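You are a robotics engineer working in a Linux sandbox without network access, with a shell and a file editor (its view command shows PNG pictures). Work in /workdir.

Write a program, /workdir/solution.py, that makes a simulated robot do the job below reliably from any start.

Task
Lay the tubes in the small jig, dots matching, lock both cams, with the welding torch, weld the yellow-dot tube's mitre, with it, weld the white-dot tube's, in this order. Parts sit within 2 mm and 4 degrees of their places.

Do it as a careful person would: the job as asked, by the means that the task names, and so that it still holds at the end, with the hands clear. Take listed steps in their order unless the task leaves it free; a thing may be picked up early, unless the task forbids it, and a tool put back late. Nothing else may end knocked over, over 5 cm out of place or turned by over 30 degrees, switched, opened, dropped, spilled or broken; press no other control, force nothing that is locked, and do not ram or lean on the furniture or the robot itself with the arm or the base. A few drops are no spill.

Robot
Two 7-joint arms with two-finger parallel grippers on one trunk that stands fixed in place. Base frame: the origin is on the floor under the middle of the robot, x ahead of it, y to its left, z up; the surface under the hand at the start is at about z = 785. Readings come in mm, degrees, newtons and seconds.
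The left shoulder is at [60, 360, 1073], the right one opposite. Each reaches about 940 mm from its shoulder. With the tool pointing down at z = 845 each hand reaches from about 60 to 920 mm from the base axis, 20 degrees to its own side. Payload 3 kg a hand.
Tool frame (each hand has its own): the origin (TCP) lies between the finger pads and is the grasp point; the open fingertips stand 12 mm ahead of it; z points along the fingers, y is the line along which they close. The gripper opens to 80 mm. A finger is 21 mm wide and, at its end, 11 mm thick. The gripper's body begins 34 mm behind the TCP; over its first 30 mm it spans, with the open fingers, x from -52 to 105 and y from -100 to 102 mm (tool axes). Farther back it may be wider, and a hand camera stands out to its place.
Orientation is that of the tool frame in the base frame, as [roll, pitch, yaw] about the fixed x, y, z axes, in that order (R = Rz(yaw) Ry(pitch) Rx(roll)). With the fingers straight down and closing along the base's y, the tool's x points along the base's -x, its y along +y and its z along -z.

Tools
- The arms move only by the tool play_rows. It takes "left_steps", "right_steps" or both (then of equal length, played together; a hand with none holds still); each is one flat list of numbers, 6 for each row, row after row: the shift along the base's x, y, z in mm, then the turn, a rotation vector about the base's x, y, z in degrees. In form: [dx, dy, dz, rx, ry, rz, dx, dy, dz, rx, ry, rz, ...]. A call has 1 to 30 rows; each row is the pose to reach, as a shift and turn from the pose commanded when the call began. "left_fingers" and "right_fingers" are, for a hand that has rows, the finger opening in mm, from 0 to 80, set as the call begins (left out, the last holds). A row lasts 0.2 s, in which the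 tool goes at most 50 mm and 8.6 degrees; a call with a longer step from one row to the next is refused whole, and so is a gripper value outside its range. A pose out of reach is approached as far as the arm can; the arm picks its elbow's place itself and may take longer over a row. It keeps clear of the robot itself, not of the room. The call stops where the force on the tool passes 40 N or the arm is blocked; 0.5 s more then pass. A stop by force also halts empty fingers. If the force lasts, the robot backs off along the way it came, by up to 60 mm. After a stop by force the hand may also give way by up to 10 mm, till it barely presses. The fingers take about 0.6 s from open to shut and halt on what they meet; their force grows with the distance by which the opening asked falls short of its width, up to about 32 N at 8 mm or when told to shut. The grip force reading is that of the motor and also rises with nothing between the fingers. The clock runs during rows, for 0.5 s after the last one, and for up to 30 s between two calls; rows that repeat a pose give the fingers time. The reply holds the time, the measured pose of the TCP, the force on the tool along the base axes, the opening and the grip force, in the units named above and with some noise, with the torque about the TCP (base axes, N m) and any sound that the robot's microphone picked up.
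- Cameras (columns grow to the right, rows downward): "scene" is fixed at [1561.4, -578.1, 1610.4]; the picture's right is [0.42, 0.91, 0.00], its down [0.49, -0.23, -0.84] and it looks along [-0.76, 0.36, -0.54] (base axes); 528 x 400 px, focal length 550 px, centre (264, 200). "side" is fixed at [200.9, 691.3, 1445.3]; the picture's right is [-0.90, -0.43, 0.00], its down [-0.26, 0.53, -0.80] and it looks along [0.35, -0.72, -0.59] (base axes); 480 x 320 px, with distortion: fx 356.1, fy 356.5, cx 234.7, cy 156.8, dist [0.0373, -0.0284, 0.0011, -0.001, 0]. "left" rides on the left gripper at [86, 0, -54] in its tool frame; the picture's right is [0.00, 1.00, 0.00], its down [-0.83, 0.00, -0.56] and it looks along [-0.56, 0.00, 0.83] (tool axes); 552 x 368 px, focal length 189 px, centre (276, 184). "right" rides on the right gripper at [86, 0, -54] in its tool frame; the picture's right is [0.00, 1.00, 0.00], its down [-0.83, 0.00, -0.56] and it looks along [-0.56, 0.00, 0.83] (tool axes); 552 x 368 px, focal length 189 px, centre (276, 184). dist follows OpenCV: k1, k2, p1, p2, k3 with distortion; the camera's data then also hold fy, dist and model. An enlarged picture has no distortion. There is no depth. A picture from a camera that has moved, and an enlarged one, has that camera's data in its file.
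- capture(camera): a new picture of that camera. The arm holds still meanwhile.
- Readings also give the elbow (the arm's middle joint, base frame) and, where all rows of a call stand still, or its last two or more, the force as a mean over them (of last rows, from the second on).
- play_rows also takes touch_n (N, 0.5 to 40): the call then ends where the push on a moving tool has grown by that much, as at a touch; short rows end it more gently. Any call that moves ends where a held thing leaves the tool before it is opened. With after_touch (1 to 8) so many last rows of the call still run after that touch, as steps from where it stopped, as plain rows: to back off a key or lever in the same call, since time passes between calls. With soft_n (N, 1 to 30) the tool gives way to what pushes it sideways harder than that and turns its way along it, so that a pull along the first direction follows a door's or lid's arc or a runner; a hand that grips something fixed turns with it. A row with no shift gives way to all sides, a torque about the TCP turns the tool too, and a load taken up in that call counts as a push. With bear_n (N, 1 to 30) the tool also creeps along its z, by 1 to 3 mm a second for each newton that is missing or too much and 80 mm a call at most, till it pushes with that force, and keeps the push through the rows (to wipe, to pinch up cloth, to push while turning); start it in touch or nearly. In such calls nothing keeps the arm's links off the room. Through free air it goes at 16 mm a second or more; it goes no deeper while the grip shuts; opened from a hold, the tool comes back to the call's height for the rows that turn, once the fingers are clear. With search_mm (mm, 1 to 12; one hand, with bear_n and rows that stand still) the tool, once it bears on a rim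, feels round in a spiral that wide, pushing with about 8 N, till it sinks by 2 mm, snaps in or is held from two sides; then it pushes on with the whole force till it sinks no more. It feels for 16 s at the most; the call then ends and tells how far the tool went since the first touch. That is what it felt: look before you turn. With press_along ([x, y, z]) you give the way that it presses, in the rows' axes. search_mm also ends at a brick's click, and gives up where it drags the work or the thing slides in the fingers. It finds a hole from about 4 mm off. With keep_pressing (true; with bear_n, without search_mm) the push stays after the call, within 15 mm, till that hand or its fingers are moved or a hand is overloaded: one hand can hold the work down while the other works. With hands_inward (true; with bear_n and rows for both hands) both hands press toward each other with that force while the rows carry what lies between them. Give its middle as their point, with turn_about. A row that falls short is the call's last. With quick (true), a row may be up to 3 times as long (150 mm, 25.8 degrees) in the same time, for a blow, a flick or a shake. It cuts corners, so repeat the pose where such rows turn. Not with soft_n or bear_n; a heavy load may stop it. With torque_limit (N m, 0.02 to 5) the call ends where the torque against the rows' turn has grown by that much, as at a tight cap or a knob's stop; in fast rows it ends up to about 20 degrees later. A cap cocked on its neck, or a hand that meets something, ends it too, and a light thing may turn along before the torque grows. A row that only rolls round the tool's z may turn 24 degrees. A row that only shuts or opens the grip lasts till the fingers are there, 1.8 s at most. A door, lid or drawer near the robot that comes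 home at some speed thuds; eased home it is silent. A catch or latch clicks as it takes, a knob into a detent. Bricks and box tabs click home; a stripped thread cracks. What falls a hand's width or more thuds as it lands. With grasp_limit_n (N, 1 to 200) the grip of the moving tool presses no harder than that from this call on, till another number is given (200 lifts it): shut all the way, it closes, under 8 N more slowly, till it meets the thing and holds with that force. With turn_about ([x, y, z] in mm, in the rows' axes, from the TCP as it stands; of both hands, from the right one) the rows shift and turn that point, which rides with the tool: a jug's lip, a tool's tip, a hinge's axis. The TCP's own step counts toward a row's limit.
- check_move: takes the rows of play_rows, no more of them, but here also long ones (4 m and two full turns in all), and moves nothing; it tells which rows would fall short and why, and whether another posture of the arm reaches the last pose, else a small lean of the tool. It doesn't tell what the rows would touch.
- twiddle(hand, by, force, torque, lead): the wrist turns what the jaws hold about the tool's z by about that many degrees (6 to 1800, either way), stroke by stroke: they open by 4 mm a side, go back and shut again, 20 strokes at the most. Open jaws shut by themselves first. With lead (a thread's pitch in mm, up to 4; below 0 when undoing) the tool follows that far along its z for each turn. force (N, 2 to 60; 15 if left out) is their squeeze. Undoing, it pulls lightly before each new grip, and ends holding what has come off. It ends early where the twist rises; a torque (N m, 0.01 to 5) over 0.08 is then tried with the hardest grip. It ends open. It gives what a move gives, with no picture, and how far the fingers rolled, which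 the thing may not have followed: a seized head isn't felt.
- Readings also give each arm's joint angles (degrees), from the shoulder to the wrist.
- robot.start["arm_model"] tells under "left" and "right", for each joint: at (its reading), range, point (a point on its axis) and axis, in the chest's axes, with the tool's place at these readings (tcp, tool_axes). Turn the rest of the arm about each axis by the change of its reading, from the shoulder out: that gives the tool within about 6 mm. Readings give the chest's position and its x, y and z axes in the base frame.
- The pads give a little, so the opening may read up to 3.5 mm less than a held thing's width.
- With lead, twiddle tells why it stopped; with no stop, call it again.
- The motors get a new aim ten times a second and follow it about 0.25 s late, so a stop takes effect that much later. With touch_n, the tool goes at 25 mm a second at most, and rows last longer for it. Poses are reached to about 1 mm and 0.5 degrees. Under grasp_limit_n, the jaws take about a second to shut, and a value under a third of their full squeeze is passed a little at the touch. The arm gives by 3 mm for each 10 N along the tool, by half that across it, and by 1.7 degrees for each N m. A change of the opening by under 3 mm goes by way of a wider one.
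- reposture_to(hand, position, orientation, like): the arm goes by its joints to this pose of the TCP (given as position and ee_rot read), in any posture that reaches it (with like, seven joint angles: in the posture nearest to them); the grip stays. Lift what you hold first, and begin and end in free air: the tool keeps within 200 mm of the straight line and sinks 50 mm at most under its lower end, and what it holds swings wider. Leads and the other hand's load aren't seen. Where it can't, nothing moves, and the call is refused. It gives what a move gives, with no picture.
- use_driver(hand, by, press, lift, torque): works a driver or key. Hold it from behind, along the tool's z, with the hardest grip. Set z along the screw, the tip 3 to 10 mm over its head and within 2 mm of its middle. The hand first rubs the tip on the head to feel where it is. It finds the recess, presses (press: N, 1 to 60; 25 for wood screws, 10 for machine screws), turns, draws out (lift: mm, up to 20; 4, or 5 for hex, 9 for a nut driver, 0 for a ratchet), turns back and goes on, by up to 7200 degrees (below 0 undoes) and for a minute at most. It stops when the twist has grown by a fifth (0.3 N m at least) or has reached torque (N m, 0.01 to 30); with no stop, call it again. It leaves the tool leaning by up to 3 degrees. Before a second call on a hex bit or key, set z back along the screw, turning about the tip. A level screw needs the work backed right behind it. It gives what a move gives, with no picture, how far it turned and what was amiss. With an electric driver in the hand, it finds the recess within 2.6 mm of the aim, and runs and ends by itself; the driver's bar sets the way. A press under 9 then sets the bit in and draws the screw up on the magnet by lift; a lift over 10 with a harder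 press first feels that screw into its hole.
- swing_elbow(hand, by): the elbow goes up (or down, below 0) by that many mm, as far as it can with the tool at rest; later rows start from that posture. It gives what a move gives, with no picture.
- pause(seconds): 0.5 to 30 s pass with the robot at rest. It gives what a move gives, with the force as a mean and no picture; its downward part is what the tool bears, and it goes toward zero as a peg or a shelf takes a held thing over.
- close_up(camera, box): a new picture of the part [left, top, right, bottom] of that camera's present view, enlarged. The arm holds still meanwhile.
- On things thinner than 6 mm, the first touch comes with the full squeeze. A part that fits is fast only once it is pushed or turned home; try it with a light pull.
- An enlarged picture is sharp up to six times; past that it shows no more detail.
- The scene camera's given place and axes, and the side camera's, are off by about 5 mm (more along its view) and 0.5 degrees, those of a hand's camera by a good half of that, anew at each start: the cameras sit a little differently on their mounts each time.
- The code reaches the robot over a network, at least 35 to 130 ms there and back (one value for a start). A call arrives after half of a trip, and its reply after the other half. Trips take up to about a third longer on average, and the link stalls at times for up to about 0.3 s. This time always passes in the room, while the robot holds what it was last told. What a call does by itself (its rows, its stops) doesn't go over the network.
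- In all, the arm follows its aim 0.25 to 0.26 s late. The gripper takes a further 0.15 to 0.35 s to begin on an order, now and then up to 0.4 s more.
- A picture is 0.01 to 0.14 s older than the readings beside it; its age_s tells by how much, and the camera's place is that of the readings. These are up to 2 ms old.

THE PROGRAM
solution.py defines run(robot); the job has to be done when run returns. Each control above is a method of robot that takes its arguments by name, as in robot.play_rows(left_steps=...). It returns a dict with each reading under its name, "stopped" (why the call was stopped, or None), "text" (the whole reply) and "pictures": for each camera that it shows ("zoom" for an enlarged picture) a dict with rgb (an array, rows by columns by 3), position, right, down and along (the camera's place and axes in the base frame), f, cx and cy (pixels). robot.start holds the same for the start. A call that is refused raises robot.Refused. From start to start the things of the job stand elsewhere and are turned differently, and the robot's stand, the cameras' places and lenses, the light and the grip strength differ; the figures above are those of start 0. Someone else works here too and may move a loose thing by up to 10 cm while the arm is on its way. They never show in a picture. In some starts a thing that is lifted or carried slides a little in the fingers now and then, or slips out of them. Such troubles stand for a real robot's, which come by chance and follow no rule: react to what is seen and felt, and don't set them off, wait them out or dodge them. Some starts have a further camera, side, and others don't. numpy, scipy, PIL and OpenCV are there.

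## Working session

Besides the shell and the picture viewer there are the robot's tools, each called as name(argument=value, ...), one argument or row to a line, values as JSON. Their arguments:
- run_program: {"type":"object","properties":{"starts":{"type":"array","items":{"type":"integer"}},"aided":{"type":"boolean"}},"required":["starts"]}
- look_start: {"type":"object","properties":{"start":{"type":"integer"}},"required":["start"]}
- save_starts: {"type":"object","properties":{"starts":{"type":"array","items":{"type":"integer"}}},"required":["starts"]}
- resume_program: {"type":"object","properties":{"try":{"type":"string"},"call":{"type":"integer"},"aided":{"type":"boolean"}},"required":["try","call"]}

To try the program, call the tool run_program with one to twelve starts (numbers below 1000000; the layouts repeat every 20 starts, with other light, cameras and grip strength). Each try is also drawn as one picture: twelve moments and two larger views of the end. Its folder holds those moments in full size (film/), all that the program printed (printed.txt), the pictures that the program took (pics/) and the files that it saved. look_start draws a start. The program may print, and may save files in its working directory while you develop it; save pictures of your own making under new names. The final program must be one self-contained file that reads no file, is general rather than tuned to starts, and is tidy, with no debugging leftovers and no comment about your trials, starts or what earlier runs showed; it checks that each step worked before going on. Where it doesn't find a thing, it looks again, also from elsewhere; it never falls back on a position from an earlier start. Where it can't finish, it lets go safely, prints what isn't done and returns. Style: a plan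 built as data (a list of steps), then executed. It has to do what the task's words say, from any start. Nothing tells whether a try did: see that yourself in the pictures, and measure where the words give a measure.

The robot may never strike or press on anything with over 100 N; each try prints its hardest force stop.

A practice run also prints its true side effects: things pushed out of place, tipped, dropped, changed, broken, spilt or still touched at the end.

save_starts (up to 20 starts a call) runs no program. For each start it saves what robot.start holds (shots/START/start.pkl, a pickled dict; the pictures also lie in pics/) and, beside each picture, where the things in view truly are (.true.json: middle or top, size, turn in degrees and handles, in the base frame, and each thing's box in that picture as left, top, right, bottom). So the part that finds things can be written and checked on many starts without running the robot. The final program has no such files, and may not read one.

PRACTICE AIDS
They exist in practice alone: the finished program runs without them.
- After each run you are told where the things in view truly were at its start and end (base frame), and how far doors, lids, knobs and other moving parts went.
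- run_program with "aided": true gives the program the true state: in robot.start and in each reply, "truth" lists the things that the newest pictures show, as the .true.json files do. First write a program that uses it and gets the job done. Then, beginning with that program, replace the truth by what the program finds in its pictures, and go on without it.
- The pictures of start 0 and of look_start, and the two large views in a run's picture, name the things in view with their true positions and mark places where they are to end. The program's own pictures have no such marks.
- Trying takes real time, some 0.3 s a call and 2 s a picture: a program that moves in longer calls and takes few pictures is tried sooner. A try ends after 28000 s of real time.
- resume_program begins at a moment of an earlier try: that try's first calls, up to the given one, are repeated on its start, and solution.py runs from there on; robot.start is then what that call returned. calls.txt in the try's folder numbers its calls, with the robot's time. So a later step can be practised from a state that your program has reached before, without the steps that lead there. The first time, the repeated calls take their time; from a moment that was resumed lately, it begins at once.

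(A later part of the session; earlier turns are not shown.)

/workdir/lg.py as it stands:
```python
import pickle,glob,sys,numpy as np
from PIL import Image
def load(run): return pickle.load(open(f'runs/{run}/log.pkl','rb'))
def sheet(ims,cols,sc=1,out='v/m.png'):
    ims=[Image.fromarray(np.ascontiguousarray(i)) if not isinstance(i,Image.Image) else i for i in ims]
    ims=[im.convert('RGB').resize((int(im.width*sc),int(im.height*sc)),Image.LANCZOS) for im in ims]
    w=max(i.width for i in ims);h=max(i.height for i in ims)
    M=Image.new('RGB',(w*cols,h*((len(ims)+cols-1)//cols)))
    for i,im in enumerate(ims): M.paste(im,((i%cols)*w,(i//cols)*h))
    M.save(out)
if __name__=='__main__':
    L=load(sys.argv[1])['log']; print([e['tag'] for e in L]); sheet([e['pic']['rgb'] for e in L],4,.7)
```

View /workdir/v/m0.png

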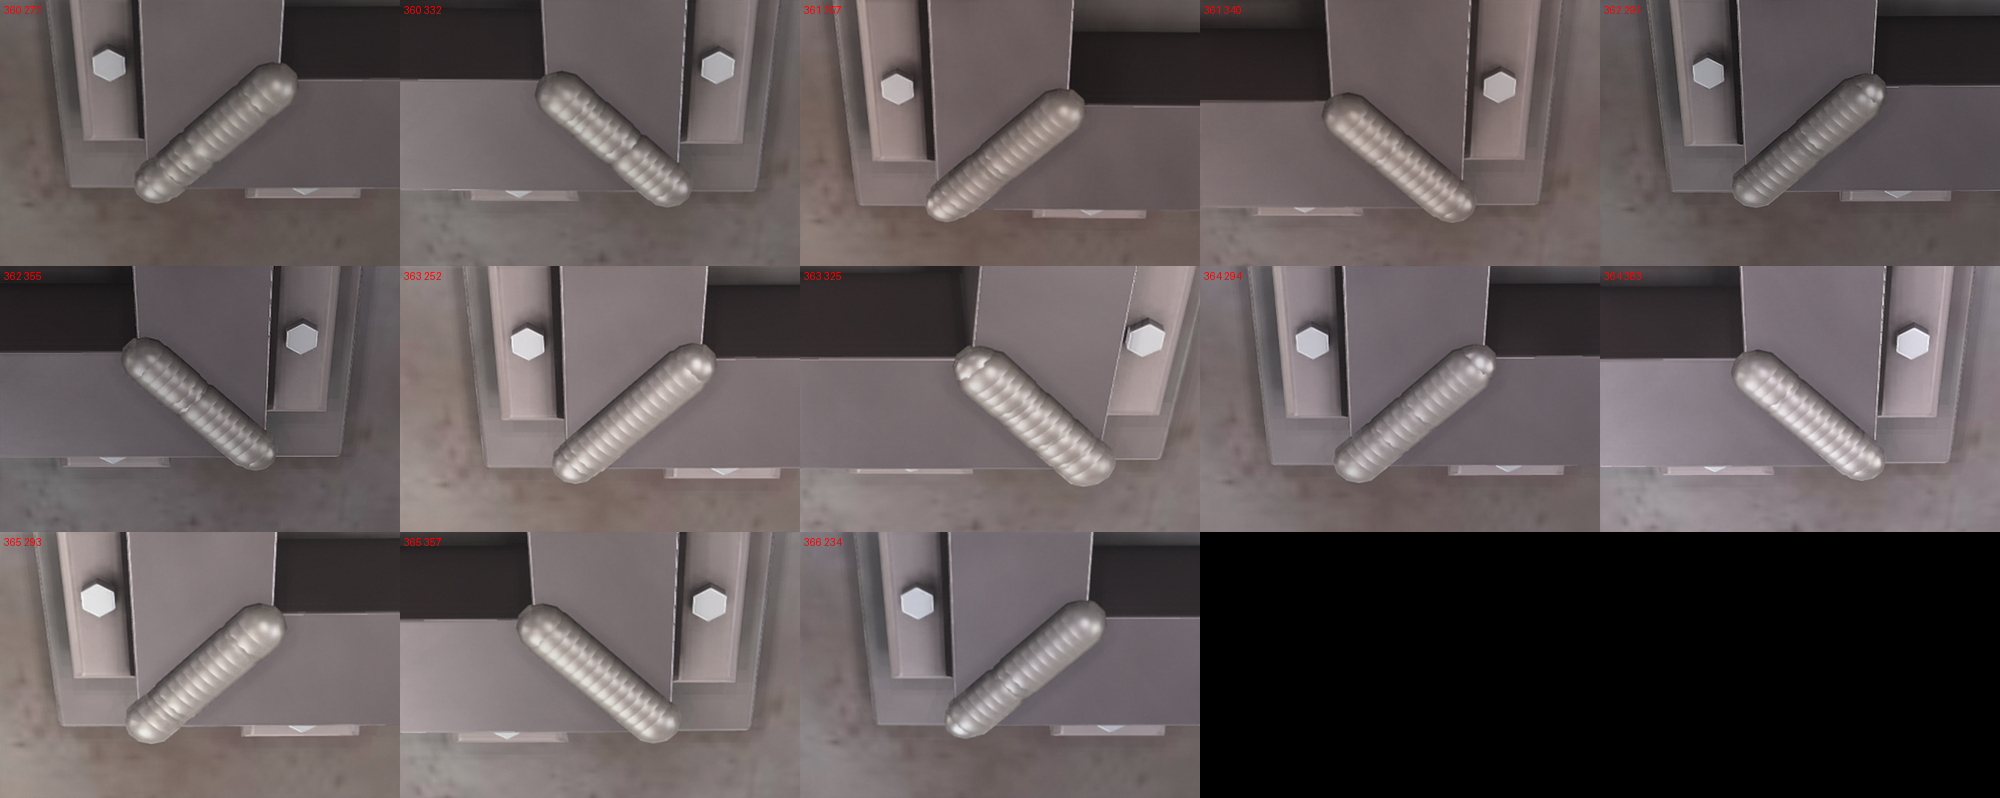

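View /workdir/v/m1.png

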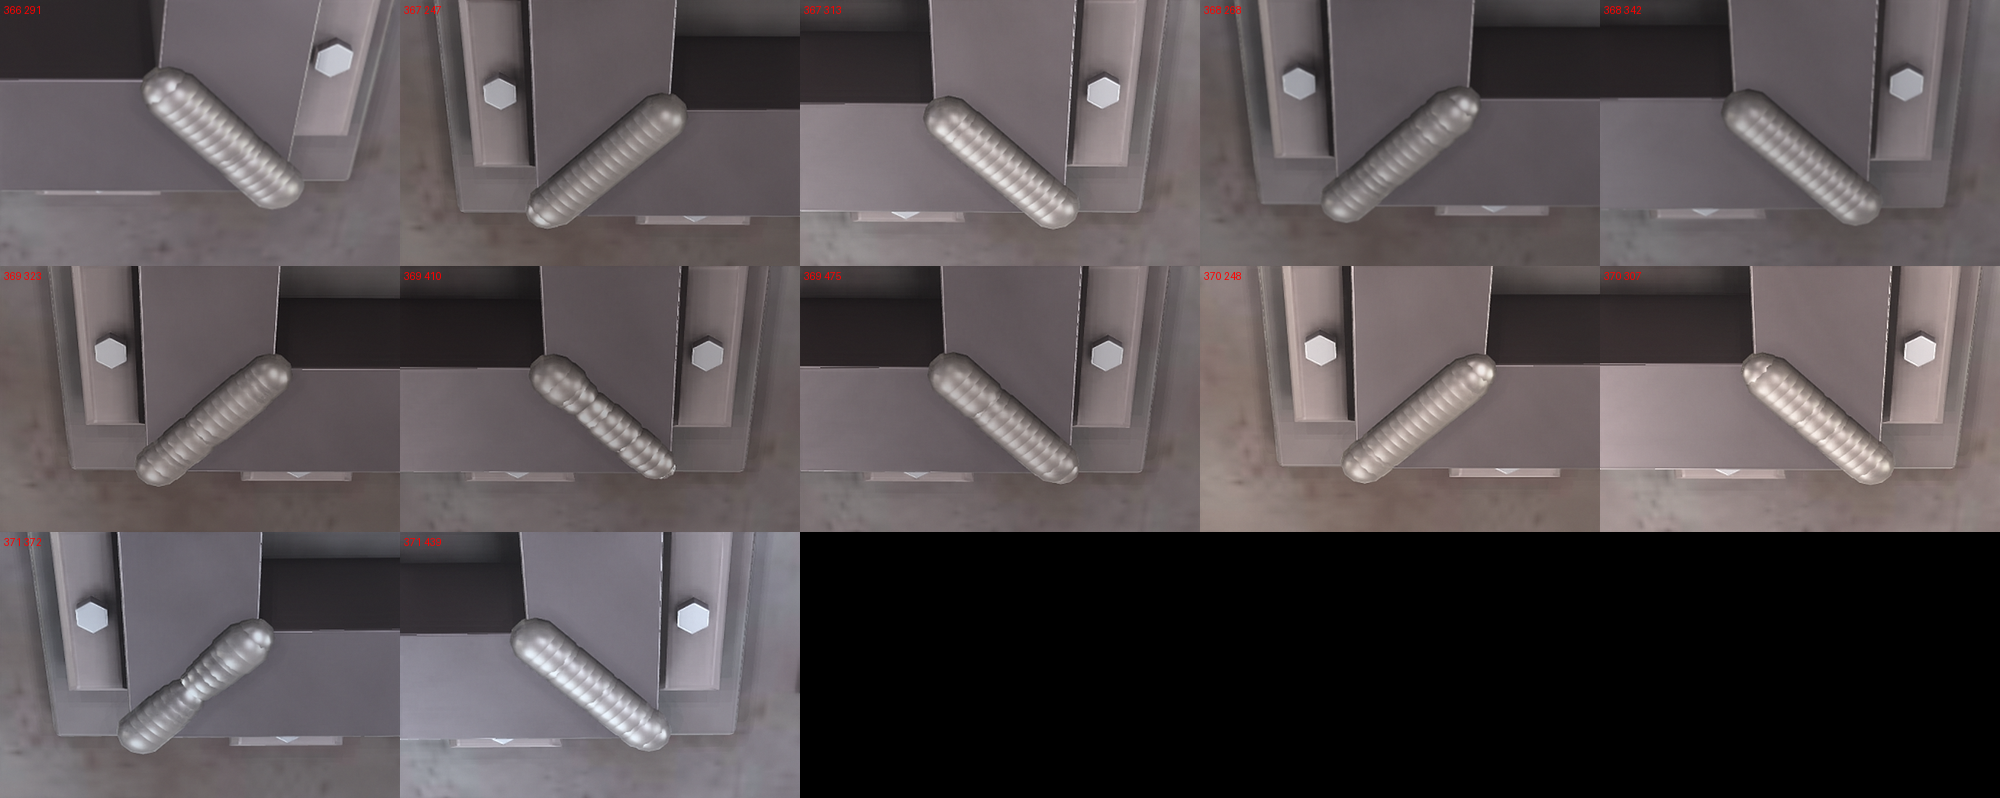

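```bash
cd /workdir; python b75.py '077*' '371y|369w|360w|362w' 0.055; cp v/m.png v/m1.png; python - <<'E'
from PIL import Image, ImageDraw
from lg import sheet
L={'077_start362':[40,97,130],'077_start363':[38,83],'077_start364':[56,128],'077_start365':[38,58,80,106],'077_start369':[57,86,137,156],'077_start371':[38,147,162,188,206,231],'073_start327':[38,70,92],'073_start339':[38,112]}
ims=[]
for r,ns in L.items():
    for n in ns:
        im=Image.open(f'runs/{r}/pics/{n:03d}_zoom.png').convert('RGB'); im=im.resize((345,int(345*im.height/im.width)),Image.LANCZOS)
        ImageDraw.Draw(im).text((4,4),f'{r[-3:]} {n}',fill=(0,255,0)); ims.append(im)
sheet(ims,6,1)
E
```

```text
(no output)
```

View /workdir/v/m1.png

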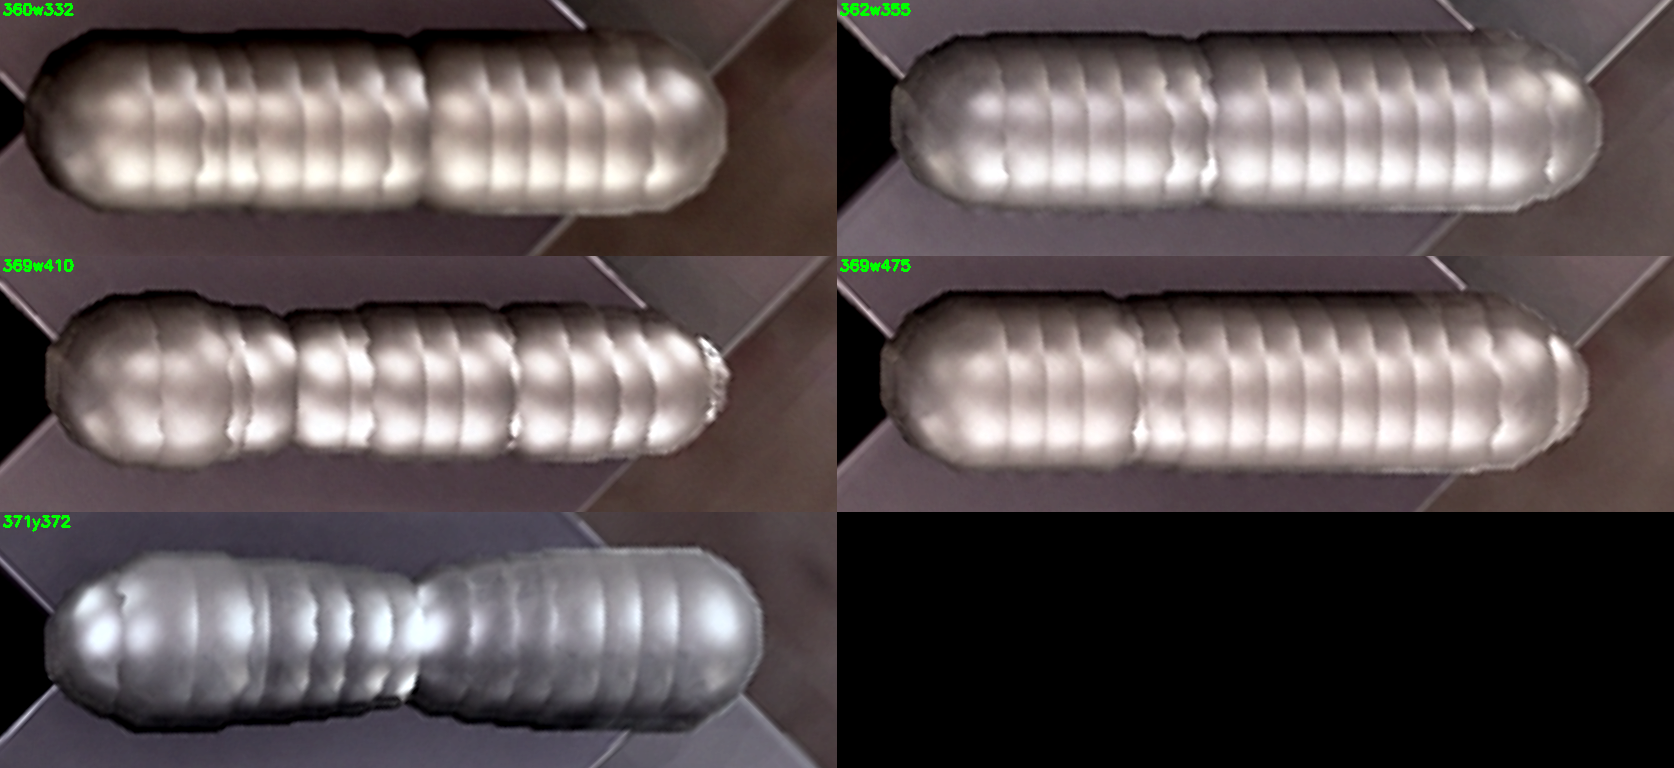

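View /workdir/v/m.png

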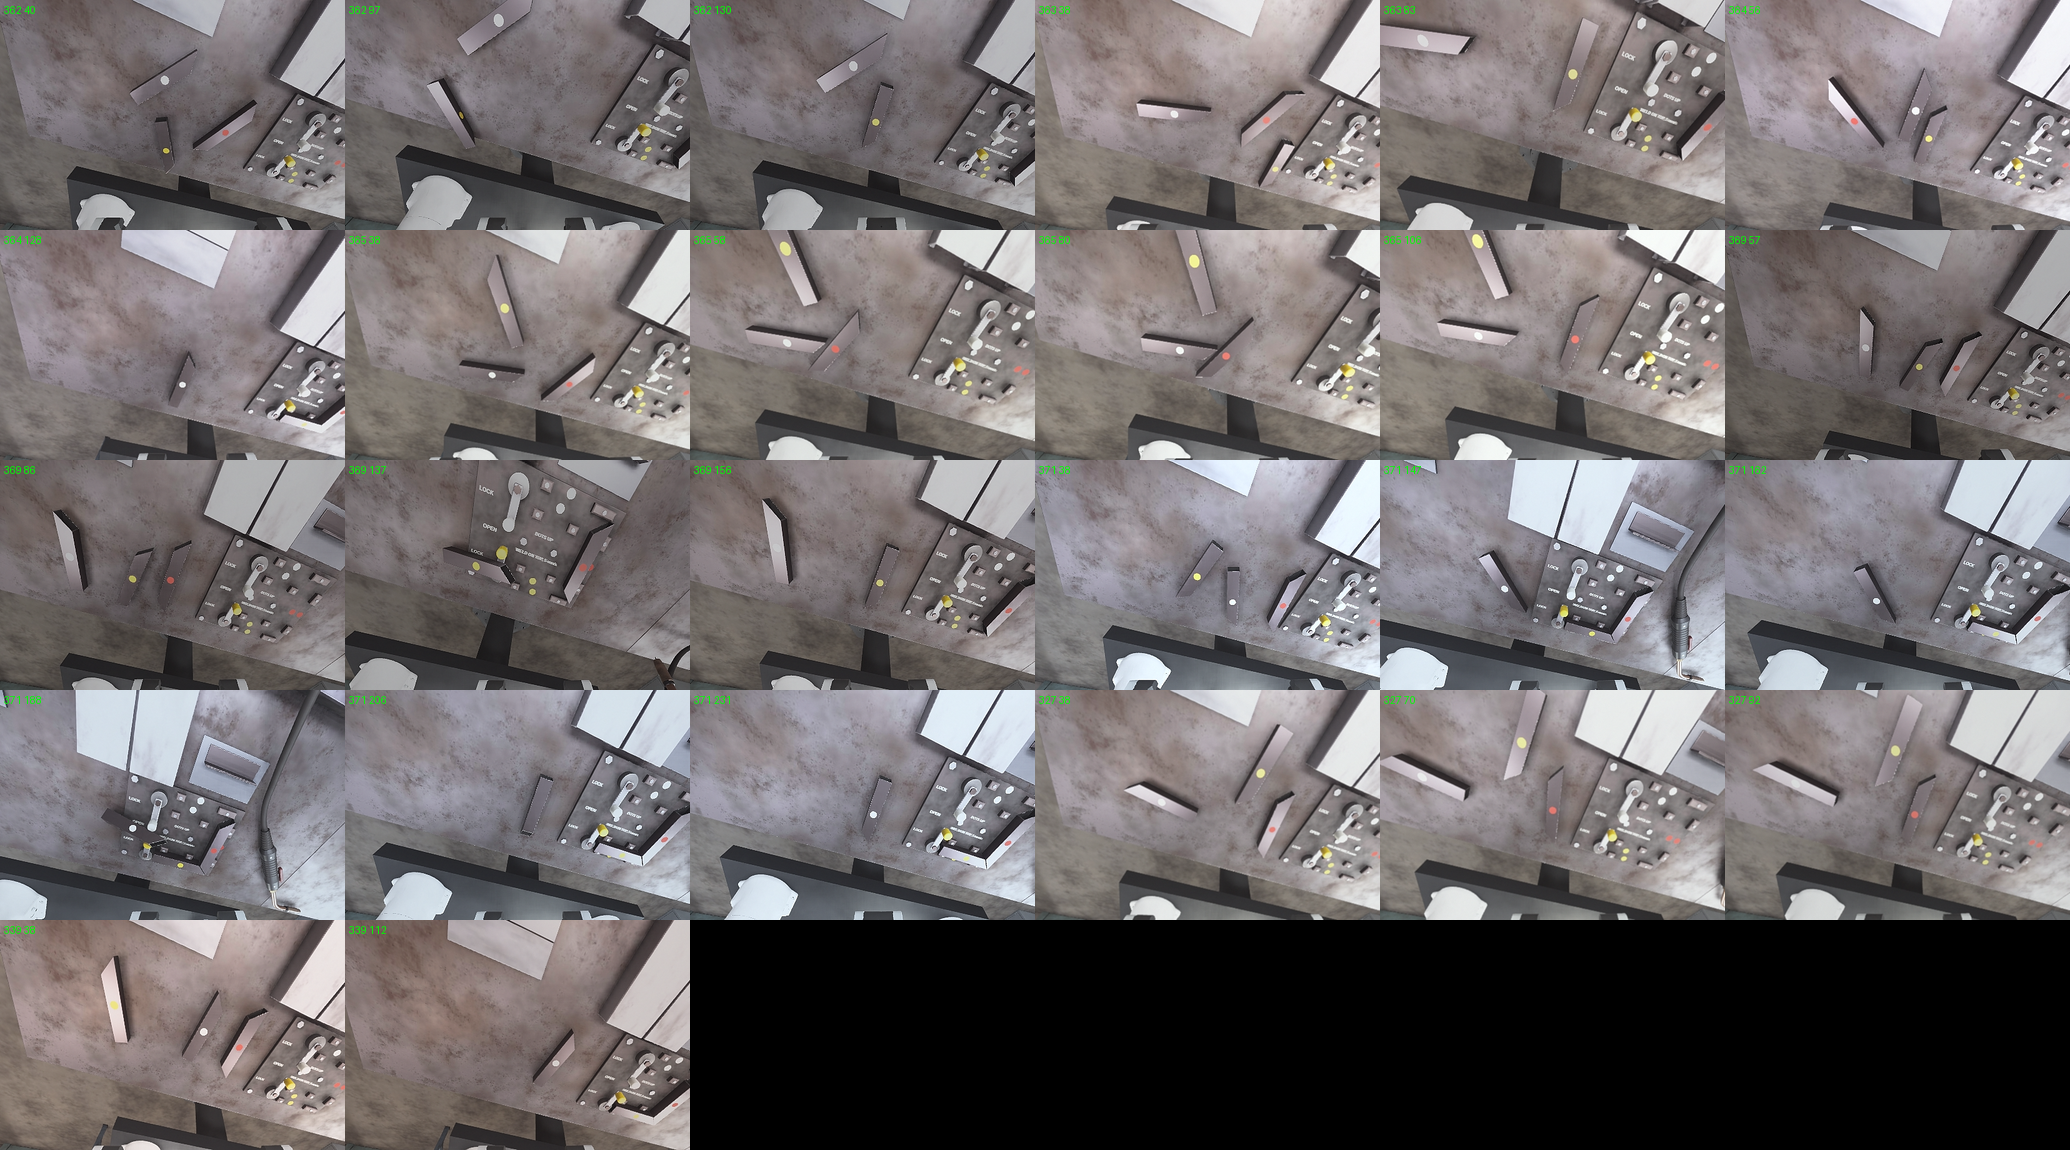

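```bash
cd /workdir; cmp solution.py runs/077_start371/solution.py && cmp solution.py runs/073_start320/solution.py && echo "solution.py is the file that ran both clean batches"; grep -n -i "pickle\|open(\|truth\|debug\|TODO" solution.py; python3 -m py_compile solution.py && echo compiles
```

```text
solution.py is the file that ran both clean batches
compiles
```

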